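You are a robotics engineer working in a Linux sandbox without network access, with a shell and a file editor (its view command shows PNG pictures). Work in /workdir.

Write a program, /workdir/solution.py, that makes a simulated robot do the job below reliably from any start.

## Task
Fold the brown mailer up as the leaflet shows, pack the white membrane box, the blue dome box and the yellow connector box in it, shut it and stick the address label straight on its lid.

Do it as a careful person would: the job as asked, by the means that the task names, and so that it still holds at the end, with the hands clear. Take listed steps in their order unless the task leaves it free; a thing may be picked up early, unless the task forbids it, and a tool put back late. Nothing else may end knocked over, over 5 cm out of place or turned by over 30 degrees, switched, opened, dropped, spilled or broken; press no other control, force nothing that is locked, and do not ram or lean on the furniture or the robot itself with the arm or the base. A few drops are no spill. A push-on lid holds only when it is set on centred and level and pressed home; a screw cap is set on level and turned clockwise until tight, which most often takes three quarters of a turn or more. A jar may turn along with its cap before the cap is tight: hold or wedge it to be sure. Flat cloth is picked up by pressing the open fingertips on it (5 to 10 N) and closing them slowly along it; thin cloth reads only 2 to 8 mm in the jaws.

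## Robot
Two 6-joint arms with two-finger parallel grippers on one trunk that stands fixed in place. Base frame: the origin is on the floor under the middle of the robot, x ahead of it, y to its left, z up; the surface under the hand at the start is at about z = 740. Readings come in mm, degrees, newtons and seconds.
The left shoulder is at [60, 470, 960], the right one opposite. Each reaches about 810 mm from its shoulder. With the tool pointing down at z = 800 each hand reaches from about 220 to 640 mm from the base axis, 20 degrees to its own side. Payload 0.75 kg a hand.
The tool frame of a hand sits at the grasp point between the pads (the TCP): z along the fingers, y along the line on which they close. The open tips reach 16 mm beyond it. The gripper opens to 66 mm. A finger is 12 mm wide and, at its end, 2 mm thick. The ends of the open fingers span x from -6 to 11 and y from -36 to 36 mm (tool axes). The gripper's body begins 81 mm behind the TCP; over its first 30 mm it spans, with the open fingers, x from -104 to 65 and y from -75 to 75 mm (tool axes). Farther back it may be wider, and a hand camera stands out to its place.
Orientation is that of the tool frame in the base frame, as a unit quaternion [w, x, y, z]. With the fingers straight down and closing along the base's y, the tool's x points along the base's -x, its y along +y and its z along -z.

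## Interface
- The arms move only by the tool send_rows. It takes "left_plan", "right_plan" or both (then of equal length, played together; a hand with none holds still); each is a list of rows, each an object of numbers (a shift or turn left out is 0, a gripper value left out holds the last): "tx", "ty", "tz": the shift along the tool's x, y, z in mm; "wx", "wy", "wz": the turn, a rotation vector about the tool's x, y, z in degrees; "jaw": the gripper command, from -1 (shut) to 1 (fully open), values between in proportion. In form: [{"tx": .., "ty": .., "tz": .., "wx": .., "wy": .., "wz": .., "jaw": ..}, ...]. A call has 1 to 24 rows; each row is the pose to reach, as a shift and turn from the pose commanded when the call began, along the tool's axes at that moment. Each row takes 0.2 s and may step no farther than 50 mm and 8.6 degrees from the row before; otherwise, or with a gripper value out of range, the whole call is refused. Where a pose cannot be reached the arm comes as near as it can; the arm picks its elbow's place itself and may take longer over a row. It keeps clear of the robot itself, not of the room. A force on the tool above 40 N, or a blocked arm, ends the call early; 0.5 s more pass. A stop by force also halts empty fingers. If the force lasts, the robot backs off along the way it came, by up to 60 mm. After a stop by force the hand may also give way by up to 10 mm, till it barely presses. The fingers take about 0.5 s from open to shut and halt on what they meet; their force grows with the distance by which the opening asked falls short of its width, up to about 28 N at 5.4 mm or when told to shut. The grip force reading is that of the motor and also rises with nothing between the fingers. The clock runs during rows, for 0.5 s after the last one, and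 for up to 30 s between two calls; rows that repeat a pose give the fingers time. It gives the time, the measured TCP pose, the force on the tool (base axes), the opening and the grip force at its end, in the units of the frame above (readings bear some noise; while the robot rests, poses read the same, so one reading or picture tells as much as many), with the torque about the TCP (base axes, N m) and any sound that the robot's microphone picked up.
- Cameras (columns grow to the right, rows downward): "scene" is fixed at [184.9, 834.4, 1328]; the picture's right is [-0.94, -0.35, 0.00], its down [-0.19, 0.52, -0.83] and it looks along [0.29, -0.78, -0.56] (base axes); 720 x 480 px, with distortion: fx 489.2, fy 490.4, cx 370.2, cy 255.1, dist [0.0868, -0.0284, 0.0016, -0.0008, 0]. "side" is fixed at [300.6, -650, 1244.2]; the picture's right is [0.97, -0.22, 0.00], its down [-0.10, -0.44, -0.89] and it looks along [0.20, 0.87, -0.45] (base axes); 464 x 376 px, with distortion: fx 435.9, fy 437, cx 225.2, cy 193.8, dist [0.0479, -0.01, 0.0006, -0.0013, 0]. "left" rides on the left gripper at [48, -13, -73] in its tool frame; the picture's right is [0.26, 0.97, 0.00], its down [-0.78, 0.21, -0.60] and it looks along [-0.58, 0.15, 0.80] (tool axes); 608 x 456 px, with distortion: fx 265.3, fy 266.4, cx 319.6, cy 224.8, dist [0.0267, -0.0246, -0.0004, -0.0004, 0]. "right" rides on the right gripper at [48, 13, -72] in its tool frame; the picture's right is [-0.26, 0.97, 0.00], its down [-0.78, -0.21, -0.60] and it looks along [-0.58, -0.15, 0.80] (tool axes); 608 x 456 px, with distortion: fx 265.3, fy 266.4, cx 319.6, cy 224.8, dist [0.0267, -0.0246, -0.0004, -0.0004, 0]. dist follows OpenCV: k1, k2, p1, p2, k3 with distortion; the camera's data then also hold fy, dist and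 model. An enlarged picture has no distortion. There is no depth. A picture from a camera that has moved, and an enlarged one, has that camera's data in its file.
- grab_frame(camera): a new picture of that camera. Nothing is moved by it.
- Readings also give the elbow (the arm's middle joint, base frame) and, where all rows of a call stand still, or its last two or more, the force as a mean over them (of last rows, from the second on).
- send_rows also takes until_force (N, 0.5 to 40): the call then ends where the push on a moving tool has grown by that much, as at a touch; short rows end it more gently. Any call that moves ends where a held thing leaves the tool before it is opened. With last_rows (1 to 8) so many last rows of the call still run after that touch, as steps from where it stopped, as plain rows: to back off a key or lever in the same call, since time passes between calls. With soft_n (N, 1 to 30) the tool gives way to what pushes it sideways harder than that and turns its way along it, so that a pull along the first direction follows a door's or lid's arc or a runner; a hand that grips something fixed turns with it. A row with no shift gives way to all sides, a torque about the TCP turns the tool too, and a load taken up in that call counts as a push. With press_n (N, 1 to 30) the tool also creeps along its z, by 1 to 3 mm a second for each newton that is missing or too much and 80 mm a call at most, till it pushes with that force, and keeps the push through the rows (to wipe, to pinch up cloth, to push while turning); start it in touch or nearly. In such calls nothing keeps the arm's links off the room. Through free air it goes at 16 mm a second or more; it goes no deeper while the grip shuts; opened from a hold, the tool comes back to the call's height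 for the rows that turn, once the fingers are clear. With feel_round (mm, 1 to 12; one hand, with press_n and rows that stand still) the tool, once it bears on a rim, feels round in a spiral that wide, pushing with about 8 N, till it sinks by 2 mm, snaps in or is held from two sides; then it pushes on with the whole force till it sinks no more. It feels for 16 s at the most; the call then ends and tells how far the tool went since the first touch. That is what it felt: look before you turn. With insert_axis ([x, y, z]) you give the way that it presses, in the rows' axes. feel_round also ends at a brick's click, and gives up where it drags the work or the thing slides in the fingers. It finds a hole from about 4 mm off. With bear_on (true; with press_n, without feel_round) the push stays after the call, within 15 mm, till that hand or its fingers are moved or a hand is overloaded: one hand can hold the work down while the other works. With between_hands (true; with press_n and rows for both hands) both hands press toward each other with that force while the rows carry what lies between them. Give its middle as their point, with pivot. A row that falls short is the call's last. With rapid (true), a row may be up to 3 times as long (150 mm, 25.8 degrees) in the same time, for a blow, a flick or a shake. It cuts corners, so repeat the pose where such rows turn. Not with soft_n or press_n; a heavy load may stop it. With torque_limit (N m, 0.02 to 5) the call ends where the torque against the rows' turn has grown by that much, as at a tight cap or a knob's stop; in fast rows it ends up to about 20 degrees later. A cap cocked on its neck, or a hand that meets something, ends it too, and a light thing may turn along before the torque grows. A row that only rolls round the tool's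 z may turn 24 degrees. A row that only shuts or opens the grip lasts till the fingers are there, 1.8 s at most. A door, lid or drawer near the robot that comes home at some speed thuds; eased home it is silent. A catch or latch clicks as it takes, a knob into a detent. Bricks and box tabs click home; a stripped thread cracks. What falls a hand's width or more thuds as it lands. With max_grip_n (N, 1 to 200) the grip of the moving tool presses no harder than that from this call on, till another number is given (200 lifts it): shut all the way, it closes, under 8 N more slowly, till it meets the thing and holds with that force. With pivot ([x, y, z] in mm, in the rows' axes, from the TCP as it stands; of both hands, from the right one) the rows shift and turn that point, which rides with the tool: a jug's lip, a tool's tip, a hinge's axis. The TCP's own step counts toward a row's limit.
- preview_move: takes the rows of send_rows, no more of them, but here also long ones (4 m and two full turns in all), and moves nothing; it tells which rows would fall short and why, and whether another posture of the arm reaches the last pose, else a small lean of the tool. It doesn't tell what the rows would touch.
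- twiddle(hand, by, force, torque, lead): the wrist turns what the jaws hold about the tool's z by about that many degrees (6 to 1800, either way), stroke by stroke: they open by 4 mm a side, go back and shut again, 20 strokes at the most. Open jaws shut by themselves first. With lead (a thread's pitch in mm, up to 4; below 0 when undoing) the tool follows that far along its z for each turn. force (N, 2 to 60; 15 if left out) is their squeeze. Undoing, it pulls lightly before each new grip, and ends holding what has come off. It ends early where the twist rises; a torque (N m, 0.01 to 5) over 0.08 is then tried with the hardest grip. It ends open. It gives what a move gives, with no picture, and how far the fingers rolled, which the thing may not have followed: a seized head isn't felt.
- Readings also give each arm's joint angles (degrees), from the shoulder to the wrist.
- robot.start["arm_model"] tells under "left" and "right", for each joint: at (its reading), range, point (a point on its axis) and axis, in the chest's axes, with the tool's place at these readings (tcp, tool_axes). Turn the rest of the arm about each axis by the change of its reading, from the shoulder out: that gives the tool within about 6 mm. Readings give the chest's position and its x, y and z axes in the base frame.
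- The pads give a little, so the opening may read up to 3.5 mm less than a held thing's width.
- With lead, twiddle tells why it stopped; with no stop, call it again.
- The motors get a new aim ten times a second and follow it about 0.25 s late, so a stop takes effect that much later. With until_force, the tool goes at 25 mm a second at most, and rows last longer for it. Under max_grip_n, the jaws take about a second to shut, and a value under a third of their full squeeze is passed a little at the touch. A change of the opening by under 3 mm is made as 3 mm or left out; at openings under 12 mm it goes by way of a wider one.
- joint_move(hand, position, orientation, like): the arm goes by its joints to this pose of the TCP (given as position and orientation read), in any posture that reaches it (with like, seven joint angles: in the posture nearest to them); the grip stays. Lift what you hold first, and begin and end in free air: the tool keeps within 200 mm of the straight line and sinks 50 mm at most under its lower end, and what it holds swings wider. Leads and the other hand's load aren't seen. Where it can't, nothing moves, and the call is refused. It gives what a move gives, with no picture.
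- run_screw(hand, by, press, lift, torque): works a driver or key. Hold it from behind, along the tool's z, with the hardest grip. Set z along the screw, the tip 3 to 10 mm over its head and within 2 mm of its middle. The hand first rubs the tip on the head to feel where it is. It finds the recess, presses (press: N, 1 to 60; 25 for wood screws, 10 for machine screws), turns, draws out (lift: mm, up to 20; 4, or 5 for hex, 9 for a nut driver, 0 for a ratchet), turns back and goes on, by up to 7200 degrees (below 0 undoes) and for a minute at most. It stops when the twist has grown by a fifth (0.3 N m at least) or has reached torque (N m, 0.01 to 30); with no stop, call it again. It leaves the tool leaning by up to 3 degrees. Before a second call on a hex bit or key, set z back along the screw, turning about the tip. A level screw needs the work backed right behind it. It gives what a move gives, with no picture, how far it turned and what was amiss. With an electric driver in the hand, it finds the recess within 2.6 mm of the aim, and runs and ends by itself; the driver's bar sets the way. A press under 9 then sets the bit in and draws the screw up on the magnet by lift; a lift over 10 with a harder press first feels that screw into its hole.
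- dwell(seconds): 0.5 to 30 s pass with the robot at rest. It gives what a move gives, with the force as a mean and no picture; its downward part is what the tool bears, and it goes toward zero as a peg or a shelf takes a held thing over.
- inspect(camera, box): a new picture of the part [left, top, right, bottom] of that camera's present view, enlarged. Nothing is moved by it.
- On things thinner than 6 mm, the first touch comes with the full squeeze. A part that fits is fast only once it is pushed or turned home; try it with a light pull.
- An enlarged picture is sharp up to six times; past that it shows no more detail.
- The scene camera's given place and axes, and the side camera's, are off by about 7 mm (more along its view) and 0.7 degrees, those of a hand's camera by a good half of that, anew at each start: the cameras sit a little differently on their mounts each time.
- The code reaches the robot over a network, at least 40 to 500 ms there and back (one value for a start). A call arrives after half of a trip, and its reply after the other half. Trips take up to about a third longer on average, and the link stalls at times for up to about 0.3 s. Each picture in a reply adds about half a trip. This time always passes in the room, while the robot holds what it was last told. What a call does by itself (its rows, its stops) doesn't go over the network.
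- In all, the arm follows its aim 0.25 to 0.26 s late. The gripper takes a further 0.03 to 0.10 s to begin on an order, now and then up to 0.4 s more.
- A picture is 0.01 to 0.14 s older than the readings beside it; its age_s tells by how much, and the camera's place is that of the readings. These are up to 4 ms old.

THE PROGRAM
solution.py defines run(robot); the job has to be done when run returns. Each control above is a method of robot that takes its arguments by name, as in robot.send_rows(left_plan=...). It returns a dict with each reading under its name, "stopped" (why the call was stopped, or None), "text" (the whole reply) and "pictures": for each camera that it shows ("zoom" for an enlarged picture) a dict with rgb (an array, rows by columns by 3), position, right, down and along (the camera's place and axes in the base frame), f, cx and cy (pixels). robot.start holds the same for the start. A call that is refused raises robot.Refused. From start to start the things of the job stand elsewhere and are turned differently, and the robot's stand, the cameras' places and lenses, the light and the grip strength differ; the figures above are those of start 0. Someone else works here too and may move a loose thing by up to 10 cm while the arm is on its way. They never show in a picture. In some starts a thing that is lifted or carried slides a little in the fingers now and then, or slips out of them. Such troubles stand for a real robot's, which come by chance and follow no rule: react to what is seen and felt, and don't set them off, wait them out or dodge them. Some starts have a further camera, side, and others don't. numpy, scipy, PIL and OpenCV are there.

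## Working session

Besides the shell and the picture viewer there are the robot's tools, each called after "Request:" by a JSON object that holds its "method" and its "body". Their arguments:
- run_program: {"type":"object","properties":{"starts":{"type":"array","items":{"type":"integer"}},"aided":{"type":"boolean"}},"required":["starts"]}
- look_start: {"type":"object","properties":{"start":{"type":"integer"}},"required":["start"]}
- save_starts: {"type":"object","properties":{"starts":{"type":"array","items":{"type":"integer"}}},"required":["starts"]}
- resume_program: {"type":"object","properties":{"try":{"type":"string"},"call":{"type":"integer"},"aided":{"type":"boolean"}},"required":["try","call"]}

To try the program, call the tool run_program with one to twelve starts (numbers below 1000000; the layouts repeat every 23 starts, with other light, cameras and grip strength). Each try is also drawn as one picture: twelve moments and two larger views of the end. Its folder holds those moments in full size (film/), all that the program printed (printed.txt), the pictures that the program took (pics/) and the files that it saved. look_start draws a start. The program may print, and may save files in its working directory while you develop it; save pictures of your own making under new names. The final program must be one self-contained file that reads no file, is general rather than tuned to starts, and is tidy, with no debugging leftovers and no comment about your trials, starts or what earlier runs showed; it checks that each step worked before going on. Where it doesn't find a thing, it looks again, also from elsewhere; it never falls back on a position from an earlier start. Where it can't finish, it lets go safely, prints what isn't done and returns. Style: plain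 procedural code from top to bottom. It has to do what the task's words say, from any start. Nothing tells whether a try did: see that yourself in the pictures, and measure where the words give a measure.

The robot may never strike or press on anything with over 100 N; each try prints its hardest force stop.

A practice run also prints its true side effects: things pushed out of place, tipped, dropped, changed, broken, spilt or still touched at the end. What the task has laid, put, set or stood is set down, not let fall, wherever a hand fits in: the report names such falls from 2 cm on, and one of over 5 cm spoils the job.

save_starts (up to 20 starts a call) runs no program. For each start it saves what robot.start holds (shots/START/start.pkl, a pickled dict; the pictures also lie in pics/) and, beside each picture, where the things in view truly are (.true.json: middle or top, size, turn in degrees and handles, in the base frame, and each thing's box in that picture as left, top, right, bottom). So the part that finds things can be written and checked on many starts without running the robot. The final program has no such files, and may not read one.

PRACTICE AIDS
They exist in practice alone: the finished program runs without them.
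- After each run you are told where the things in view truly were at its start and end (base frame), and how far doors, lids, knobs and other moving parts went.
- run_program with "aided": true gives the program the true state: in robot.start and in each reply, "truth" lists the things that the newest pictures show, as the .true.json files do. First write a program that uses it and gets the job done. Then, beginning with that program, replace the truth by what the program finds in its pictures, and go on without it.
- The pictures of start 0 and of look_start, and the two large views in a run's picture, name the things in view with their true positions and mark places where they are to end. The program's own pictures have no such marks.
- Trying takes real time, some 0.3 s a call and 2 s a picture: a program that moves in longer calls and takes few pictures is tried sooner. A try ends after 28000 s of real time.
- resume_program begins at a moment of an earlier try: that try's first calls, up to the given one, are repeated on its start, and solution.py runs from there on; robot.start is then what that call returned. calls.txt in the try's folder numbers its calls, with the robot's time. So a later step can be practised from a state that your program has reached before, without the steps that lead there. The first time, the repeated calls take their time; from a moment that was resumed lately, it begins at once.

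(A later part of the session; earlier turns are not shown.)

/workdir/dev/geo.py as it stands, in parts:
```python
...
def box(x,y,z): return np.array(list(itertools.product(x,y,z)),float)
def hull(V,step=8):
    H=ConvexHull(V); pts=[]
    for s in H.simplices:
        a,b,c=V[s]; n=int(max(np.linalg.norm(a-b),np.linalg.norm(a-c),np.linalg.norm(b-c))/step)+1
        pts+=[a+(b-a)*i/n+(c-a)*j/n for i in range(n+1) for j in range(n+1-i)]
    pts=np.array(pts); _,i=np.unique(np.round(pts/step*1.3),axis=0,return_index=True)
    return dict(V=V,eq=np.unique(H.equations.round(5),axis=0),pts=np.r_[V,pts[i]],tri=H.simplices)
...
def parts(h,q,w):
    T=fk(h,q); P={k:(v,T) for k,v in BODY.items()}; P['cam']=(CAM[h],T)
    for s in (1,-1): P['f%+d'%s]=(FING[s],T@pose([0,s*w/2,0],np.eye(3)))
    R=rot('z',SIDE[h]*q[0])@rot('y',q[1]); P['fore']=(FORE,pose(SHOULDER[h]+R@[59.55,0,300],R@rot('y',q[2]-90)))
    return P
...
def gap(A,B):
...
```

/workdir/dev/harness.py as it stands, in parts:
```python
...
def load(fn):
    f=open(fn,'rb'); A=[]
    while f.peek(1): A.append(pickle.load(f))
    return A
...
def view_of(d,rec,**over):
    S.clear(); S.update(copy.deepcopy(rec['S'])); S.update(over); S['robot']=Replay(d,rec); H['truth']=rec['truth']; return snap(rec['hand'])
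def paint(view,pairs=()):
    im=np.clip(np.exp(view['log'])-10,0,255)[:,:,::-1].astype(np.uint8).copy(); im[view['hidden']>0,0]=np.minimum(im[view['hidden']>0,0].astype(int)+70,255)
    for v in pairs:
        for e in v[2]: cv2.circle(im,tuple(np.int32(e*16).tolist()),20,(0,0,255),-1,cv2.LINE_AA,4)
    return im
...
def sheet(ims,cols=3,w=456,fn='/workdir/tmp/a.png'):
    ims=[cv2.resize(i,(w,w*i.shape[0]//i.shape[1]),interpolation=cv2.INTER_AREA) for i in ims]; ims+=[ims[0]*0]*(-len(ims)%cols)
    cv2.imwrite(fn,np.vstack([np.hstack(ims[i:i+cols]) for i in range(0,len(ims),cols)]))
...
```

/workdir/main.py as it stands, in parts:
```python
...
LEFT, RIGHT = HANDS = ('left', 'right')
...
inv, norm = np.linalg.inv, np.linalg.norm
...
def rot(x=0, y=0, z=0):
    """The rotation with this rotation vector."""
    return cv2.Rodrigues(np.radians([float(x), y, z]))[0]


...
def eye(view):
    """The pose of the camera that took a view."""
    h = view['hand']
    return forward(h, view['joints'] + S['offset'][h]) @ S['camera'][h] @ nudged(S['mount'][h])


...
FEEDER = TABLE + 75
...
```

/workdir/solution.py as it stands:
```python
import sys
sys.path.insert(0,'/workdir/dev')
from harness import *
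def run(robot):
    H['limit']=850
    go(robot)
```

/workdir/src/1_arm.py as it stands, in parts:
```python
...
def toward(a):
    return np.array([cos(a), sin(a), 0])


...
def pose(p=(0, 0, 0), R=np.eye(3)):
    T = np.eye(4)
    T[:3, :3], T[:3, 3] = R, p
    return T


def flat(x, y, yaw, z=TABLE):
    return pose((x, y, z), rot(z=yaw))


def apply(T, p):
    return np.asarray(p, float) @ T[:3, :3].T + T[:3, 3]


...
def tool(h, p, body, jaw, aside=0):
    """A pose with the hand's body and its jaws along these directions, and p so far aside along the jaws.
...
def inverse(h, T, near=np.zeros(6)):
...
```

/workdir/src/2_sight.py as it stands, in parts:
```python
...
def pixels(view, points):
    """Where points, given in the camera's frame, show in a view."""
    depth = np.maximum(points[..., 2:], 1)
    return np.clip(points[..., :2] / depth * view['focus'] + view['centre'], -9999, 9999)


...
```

View /workdir/tmp/a.png

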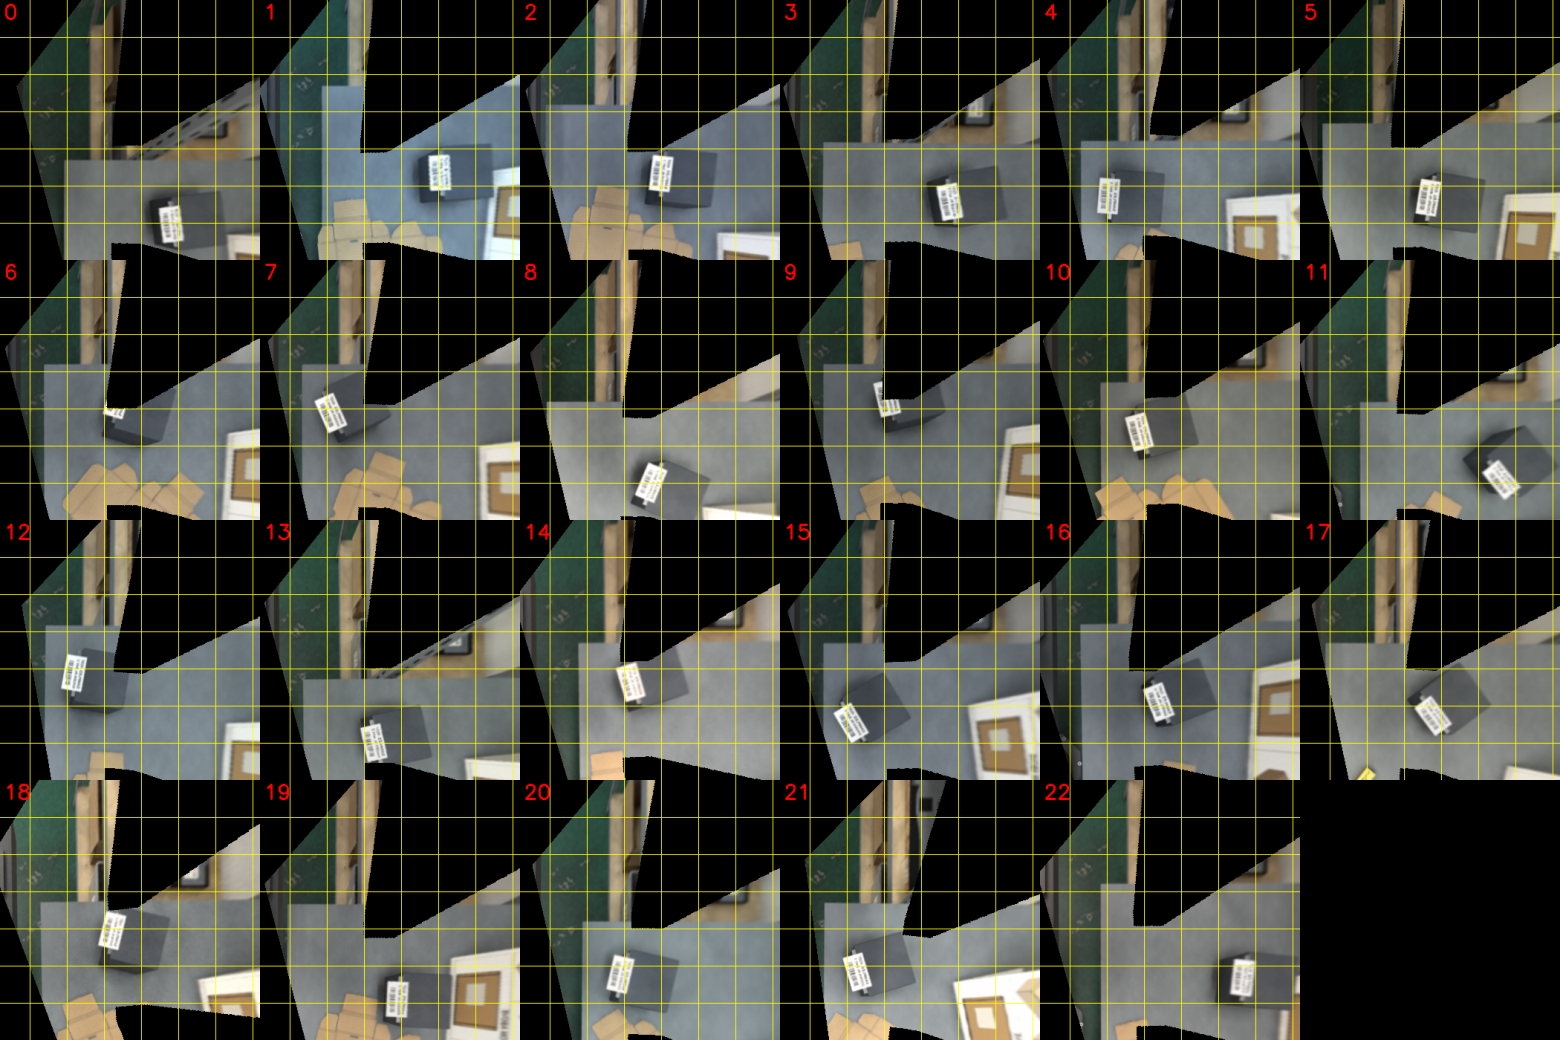

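```bash
cd /workdir; cat > /tmp/v.py <<'P'
import glob
from harness import *
ims=[]
for d,fx,ey,ks in (('110_start23',290,-370,(0,2)),('110_start31',190,-420,(0,)),('104_start13',238,-370,(0,2)),('110_start41',235,-470,(0,))):
    d='/workdir/runs/'+d; V=load(d+'/views.pkl'); end=V[-1]['S']; V=[r for r in V if r['hand']=='right']
    for k in ks:
        v=view_of(d,V[k],offset=end['offset'],mount=end['mount']); v['hidden'][:]=0; im=paint(v)
        for dx,dy,c in ((250,-25,(0,0,255)),(290,-25,(0,255,0)),(250,-65,(255,0,0))):
            P=apply(inv(eye(v)),[(fx+dx,ey+dy,z) for z in range(300,1100,50)]); P=P[P[:,2]>10]
            cv2.polylines(im,[np.int32(pixels(v,P))],False,c,1,cv2.LINE_AA)
        ims.append(im)
sheet(ims,3,500)
P
dev/py /tmp/v.py; head -12 runs/104_start13/full.txt | cut -c1-150; head -4 runs/110_start31/full.txt | cut -c1-150; cat dev/dry2.py
```

```text
== find the things #0 0s cpu 0
#1 1 survey:597>anchor:177 l386,437,1045 e-0,-0,0 w66/0 330,114,741,-83,0
#2 2 survey:597>send:206 l410,381,1049 e0,1,-1 w66/0 
#3 3 survey:597>anchor:177 r282,18,931 e-1,-1,0 w66/0 
#4 6 survey:597>send:206 r410,-378,1052 e0,2,2 w66/0 
#7 9 survey:597>send:206 l430,159,1048 e-0,-1,-2 w66/0 
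#8 11 survey:597>send:206 r429,-160,1048 e-1,-0,-2 w66/0 
#11 14 survey:597>send:206 l285,232,1053 e5,2,3 w66/0 
#12 15 survey:597>send:206 r281,-229,1050 e1,1,0 w66/0 
#15 18 calibrate:661>send:206 l-120,-45,249 e-2,1,2 w66/0 
#17 21 calibrate:661>send:206 l23,-40,124 e4,1,-1 w66/0 
#19 23 calibrate:661>send:206 l8,34,180 e1,2,-2 w66/0 
== find the things #0 0s cpu 0
#1 1 survey:610>anchor:182 l319,336,1048 e0,0,-0 w66/0 361,104,741,-113,0
#2 2 survey:610>send:221 l410,380,1049 e-0,0,-1 w66/0 
#3 3 survey:610>anchor:182 r282,10,933 e-0,-0,1 w66/0 
"dry run of main.py on a perfect robot: clearances and limits only.  usage: dry2.py starts first last"
import sys,os,pickle,re,traceback
sys.path[:0]=['/workdir/dev','/workdir']; os.chdir('/workdir/tmp')
import geo,truths,main
from main import *
SEEN={}
class Fake:
    Refused=OSError
    def __init__(self,s):
        self.s=s; self.start=pickle.load(open(f'/workdir/shots/{s}/start.pkl','rb')); self.on=False
        self.q={h:np.delete(self.start[h+'_joint angles'],2) for h in HANDS}; self.c={h:links(h,self.q[h])[2] for h in HANDS}; self.w={h:66 for h in HANDS}; self.t=0
    def rep(self):
        r={'t':self.t,'stopped':None,'text':''}
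        for h in HANDS:
            T=links(h,self.q[h])[2]; r[h+'_joint angles']=list(np.insert(self.q[h],2,0)); r[h+'_position']=T[:3,3]; r[h+'_orientation']=geo.quat(T[:3,:3]); r[h+'_gripper_width']=max(self.w[h],2.5); r[h+'_contact_force']=[0,0,0]; r[h+'_grip_force']=20
        return r
    def check(self,W):
        ln=tuple(f'{f.name}:{f.lineno}' for f in traceback.extract_stack() if 'main.py' in f.filename and f.name not in('play','step','move','swing','stay','rise'))[-2:]
        bad=[f'{w[0]} {w[2]}-{w[3]} {w[1]:.0f}' for w in W.values() if w[1]<(14 if w[2]=="joint" else 22 if w[3]=="platform" else 8)]
        key=lambda b:(ln,re.sub(r'\[.*','',b) if 'joint' in b else b.rsplit(' ',1)[0]); val=lambda b:float(b.split()[-1])
        bad=[b for b in bad if val(b)<SEEN.get(key(b),99)-5]; SEEN.update({key(b):val(b) for b in bad})
        if bad: print(self.s,'>'.join(ln),*[re.sub(r'\.? +',' ',b) for b in bad],sep=' | ')
    def joint_move(self,hand,position,orientation,**k):
        self.c[hand]=geo.read({'h_position':position,'h_orientation':orientation},'h'); self.q[hand]=inverse(hand,self.c[hand]@TIP,self.q[hand]); self.t+=1; return self.rep()
    def send_rows(self,**k):
        Hs=[h for h in HANDS if h+'_plan' in k]; c0=dict(self.c); W={}; n=len(k[Hs[0]+'_plan'])
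        for i in range(n):
            for h in Hs:
                r=k[h+'_plan'][i]; self.c[h]=c0[h]@pose([r['tx'],r['ty'],r['tz']],rot(r['wx'],r['wy'],r['wz']))
                q=inverse(h,self.c[h]@TIP,self.q[h]); q=q+sag(h,q)-give(h,q,S['push'][h]); self.q[h]=np.clip(self.q[h],q-FRICTION,q+FRICTION)
                if 'jaw' in r: self.w[h]=33*(r['jaw']+1)
            if self.on and (n-1-i)%2==0:
              for j,w in enumerate(geo.report(self.q,self.w,{**geo.card(S[MAILER],S['angles']),**self.extra})):
                if j not in W or w[1]<W[j][1]: W[j]=w
        self.check(W); self.t+=.2*n+.8; return self.rep()
    def dwell(self,seconds): self.t+=seconds; return self.rep()
def locate(name,views,z,near=None):
    if near is not None: S[name]=near
    return True
main.locate=locate; main.look=lambda *a,**k:None; main.snap=lambda h:None; main.holds=lambda n:True
_prise=main.prise
def look(*g,**k):
    if traceback.extract_stack()[-2].name=='prise': n=list(g[0])[0]; S['angles'][n]+=18 if S['angles'][n]<33 else 0
main.look=look
main.fit=lambda v,n,T,*a:dict(share=1,pose=T)
main.possible=lambda h,G:min(geo.report({h:inverse(h,T)},{h:26})[0][1] for T in G)>12
FEED=geo.hull(geo.box((-60,60),(0,119),(-75,0)),40)
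for s in eval(sys.argv[1]):
    f=Fake(s); begin(f); T=truths.truth(s)
    for n,m in {'brown mailer':MAILER,'white membrane box':WHITE,'blue dome box':BLUE,'yellow connector box':YELLOW,'address label':LABEL}.items(): S[m]=flat(*T[n]['centre'][:2],T[n]['yaw'],815 if m==LABEL else 740)
    S['bare']=(abs(MAP-(480,30))<(230,490)).all(-1); f.extra={'feeder':(FEED,S[LABEL])}
    for i,(what,do,*a) in enumerate(STEPS[:int(sys.argv[3])]):
        if i==0: continue
        f.on=i>=int(sys.argv[2]); do(*a)
        if i==1 and f.on: print(s,'parked',[S[n][:2,3].round().tolist() for n in BOXES])
    print(s,'time',round(f.t))
```

View /workdir/tmp/a.png

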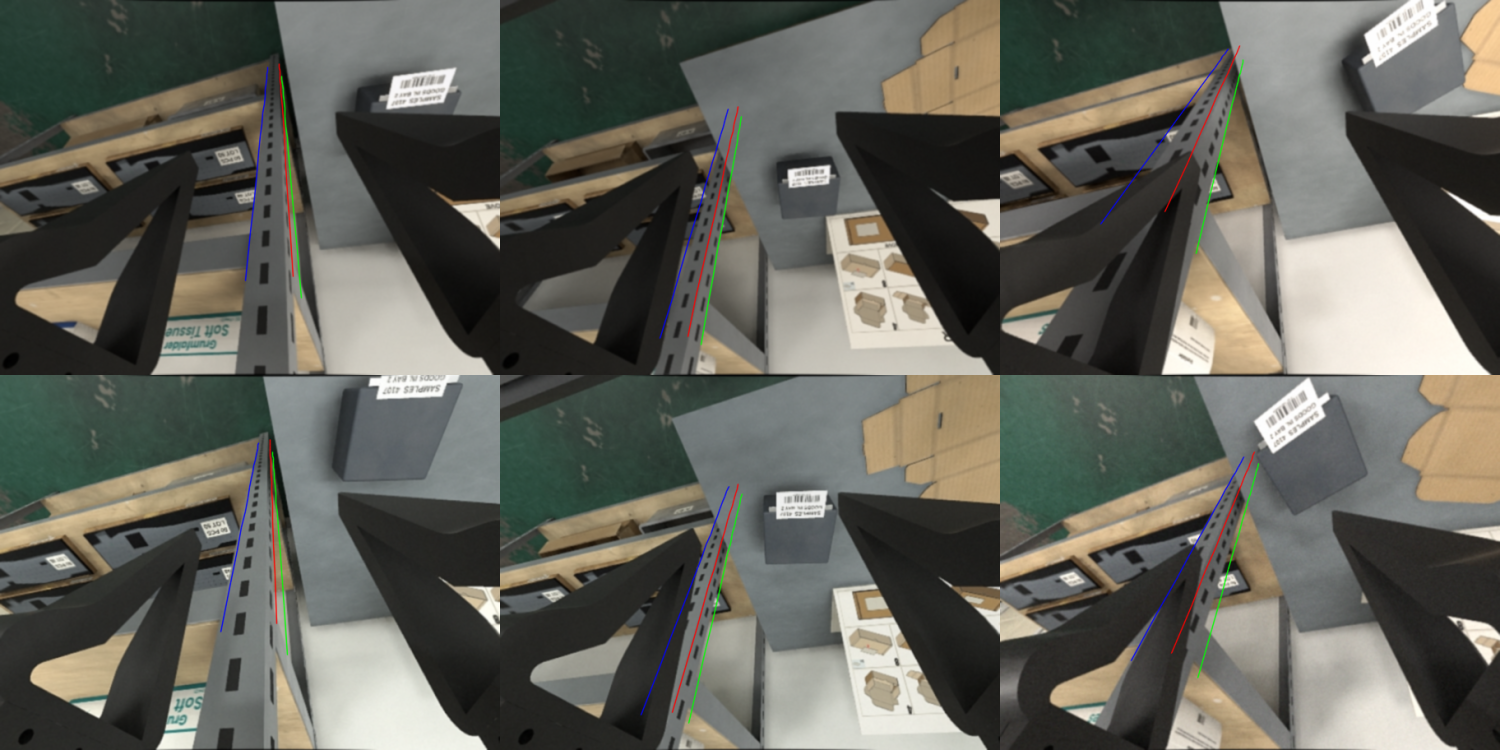

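```bash
cd /workdir
cat > dev/stands.py <<'P'
FRONT=[285,285,185,235,235,185,235,235,185,235,285,285,235,235,285,235,235,185,235,185,285,235,285]
EDGE=[-370,-570,-520,-420,-420,-470,-520,-520,-420,-520,-470,-420,-520,-370,-470,-470,-520,-470,-470,-470,-420,-470,-520]
P
grep -n -A32 "^def box" dev/geo.py | cut -c1-260 | head -60
```

```text
5:def box(x,y,z): return np.array(list(itertools.product(x,y,z)),float)
6-def hull(V,step=8):
7-    H=ConvexHull(V); pts=[]
8-    for s in H.simplices:
9-        a,b,c=V[s]; n=int(max(np.linalg.norm(a-b),np.linalg.norm(a-c),np.linalg.norm(b-c))/step)+1
10-        pts+=[a+(b-a)*i/n+(c-a)*j/n for i in range(n+1) for j in range(n+1-i)]
11-    pts=np.array(pts); _,i=np.unique(np.round(pts/step*1.3),axis=0,return_index=True)
12-    return dict(V=V,eq=np.unique(H.equations.round(5),axis=0),pts=np.r_[V,pts[i]],tri=H.simplices)
13-FING={s:hull(np.r_[box((-1,9),(0,2*s),(16.5,)),box((-20,29),(3*s,27*s),(-50,)),box((-18,18),(5*s,27*s),(-72,))],5) for s in (1,-1)}
14-BODY={'rail':hull(np.r_[box((-25,20),(-75,75),(-72,-96)),box((35,),(-20,20),(-92,-96))]),'motor':hull(box((-38,18),(-17,17),(-96,-132))),
15- 'd405':hull(np.r_[box((-105,),(-23,23),(-95,)),box((-114,),(-23,23),(-117,)),box((-70,),(-23,23),(-135,)),box((-40,),(-15,15),(-112,-132))]),'wrist':hull(box((-32,28),(-30,30),(-132,-222)),12)}
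16-CAM={h:hull(box((47,67),(s*3,s*23),(-72,-94))) for h,s in SIDE.items()}
17-FORE=hull(box((0,320),(-32,32),(-22,22)),20)
18-def parts(h,q,w):
19-    T=fk(h,q); P={k:(v,T) for k,v in BODY.items()}; P['cam']=(CAM[h],T)
20-    for s in (1,-1): P['f%+d'%s]=(FING[s],T@pose([0,s*w/2,0],np.eye(3)))
21-    R=rot('z',SIDE[h]*q[0])@rot('y',q[1]); P['fore']=(FORE,pose(SHOULDER[h]+R@[59.55,0,300],R@rot('y',q[2]-90)))
22-    return P
23-def d1(a,b):
24-    D=np.linalg.inv(b[1])@a[1]; p=a[0]['pts']@D[:3,:3].T+D[:3,3]; e=b[0]['eq']
25-    return (p@e[:,:3].T+e[:,3]).max(1).min()
26-def gap(A,B):
27-    best=(1e9,'','')
28-    for n,a in A.items():
29-        ca=a[1][:3,:3]@a[0]['V'].mean(0)+a[1][:3,3]; ra=np.linalg.norm(a[0]['V']-a[0]['V'].mean(0),axis=1).max()
30-        for m,b in B.items():
31-            cb=b[1][:3,:3]@b[0]['V'].mean(0)+b[1][:3,3]; rb=np.linalg.norm(b[0]['V']-b[0]['V'].mean(0),axis=1).max()
32-            if np.linalg.norm(ca-cb)-ra-rb>min(best[0],60): continue
33-            d=d1(a,b) if rb>300 else min(d1(a,b),d1(b,a))
34-            if d<best[0]: best=(d,n,m)
35-    return best
36-PLAT={'platform':(hull(box((-300,170),(-600,600),(795,833)),400),np.eye(4))}
37-TABLE={'table':(hull(box((200,900),(-600,600),(700,740)),400),np.eye(4))}
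```

```bash
cd /workdir; cat > /tmp/l.py <<'P'
import geo,stands
from harness import *
L=pickle.load(open('/workdir/tmp/labels.pkl','rb'))
SH=geo.hull(geo.box((0,500),(-900,0),(0,1500)),900); FEED=geo.hull(geo.box((-60,60),(0,119),(-75,0)),40)
def nip2(slope,skew): return pose((27,-13.5,.3),rot(y=-slope))@tool(RIGHT,np.zeros(3),toward(skew),Z)
C=[(24,-15),(24,-45),(34,-15),(34,-30),(34,-45),(45,-15),(45,-30),(45,-45),(56,-15),(56,5)]
print(' '*18,*['%9s'%('%d,%d'%c) for c in C])
for s,(x,y,w) in sorted(L.items(),key=lambda a:a[1][0]):
    T=flat(x,y,w,FEEDER); o=[]; shelf={'shelf':(SH,pose((stands.FRONT[s]+248,stands.EDGE[s]-26,0)))}
    for slope,skew in C:
        g=[]
        for off in ((0,0,0),20*toward(skew*1.6)):
            q=inverse(RIGHT,T@pose(off)@nip2(slope,skew)); P=geo.parts(RIGHT,q,26)
            g.append((geo.gap(P,shelf)[0],min(geo.gap(P,geo.PLAT)[0],(172-q[2])*5,(172-abs(q[3]))*5)))
        a,b=np.min(g,0); o.append('%4s/%-4s'%('%.0f'%a if a<45 else '.','%.0f'%b if b<30 else '.'))
    print('%2d %3.0f %4.0f %4.0f  '%(s,x,y,w),*o)
P
dev/py /tmp/l.py
```

```text
                      24,-15    24,-45    34,-15    34,-30    34,-45    45,-15    45,-30    45,-45    56,-15      56,5
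 4 296 -261  -85      ./26      ./-9      ./29      ./10      ./-6      ./.       ./16      ./-26     ./.       ./.   
15 297 -247 -121      ./-27     ./-19     ./-17     ./-19     ./-18     ./-9      ./-18     ./-19     ./8       ./26  
 7 298 -356 -114      ./-4      ./-19     ./-3      ./-32     ./-30     ./-4      ./-33     ./-32     ./7       ./.   
12 299 -358  -80      ./.       ./-7      ./.       ./15      ./-1      ./.       ./16      ./-1      ./.       ./.   
21 307 -271 -107      ./11      ./-18     ./14      ./-39     ./-17     ./22      ./-3      ./-19     ./27      ./.   
20 359 -267  -77      ./.       ./18      ./.       ./.       ./.       ./.       ./.       ./.       ./.       ./.   
10 361 -313 -105      ./.       ./-21     ./.       ./25      ./-37     ./.       ./28      ./13      ./.       ./.   
 9 377 -387 -103      ./.       ./1       ./.       ./.       ./14      ./.       ./.       ./12      ./.      17/.   
13 389 -201 -102      ./.       ./5       ./.       ./12      ./20      ./.       ./-34     ./.       ./.      37/.   
14 390 -335 -106      ./.       ./4       ./.       ./.       ./0       ./.       ./.       ./-38     ./.       ./.   
18 392 -356  -75    -19/.       ./.     -14/.      22/.       ./.     -10/.      27/.       ./.       4/.      -6/.   
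 6 396 -384  -73    -17/.       ./.      -8/.      12/.       ./.       5/.      17/.       ./.      20/.     -16/.   
16 404 -292 -110      ./.       ./-6      ./.       ./.       ./21      ./.       ./21      ./.       ./.       ./.   
 8 423 -205  -67    -37/.      34/.     -22/.      13/.      43/.      -3/.      22/.       ./.      24/.      35/.   
 5 427 -260  -81      4/.      27/.       8/.      39/.      38/.      15/.       ./.       ./.      27/.      31/.   
17 431 -264 -127      ./.       ./9       ./.       ./.       ./24      ./11      ./.       ./.       ./7       ./.   
19 434 -215  -87     26/.       ./.      30/.       ./.       ./.      43/.       ./.       ./24      ./.       ./.   
 2 448 -313  -84     -4/.      25/.      -0/.      37/.      36/.       8/.       ./.       ./.      25/.      27/.   
 0 510 -199  -97     -9/.       ./12      1/.      21/.       ./-12    17/.      29/.       ./-29    38/.       1/.   
 3 513 -253 -101    -15/.      20/28     -5/.       1/.      24/4      11/.      15/.      32/-40    28/.     -15/.   
 1 534 -313  -93      ./.       ./.       ./.       ./.       ./.       ./.       ./.       ./.       ./.       ./.   
22 585 -258  -83      8/.       ./.      23/.      34/.       ./.       ./.       ./.       ./.       ./.       ./.   
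11 586 -211 -129     43/.       ./.       ./.       ./.       ./.       ./.       ./.       ./.       ./.       ./.   
```

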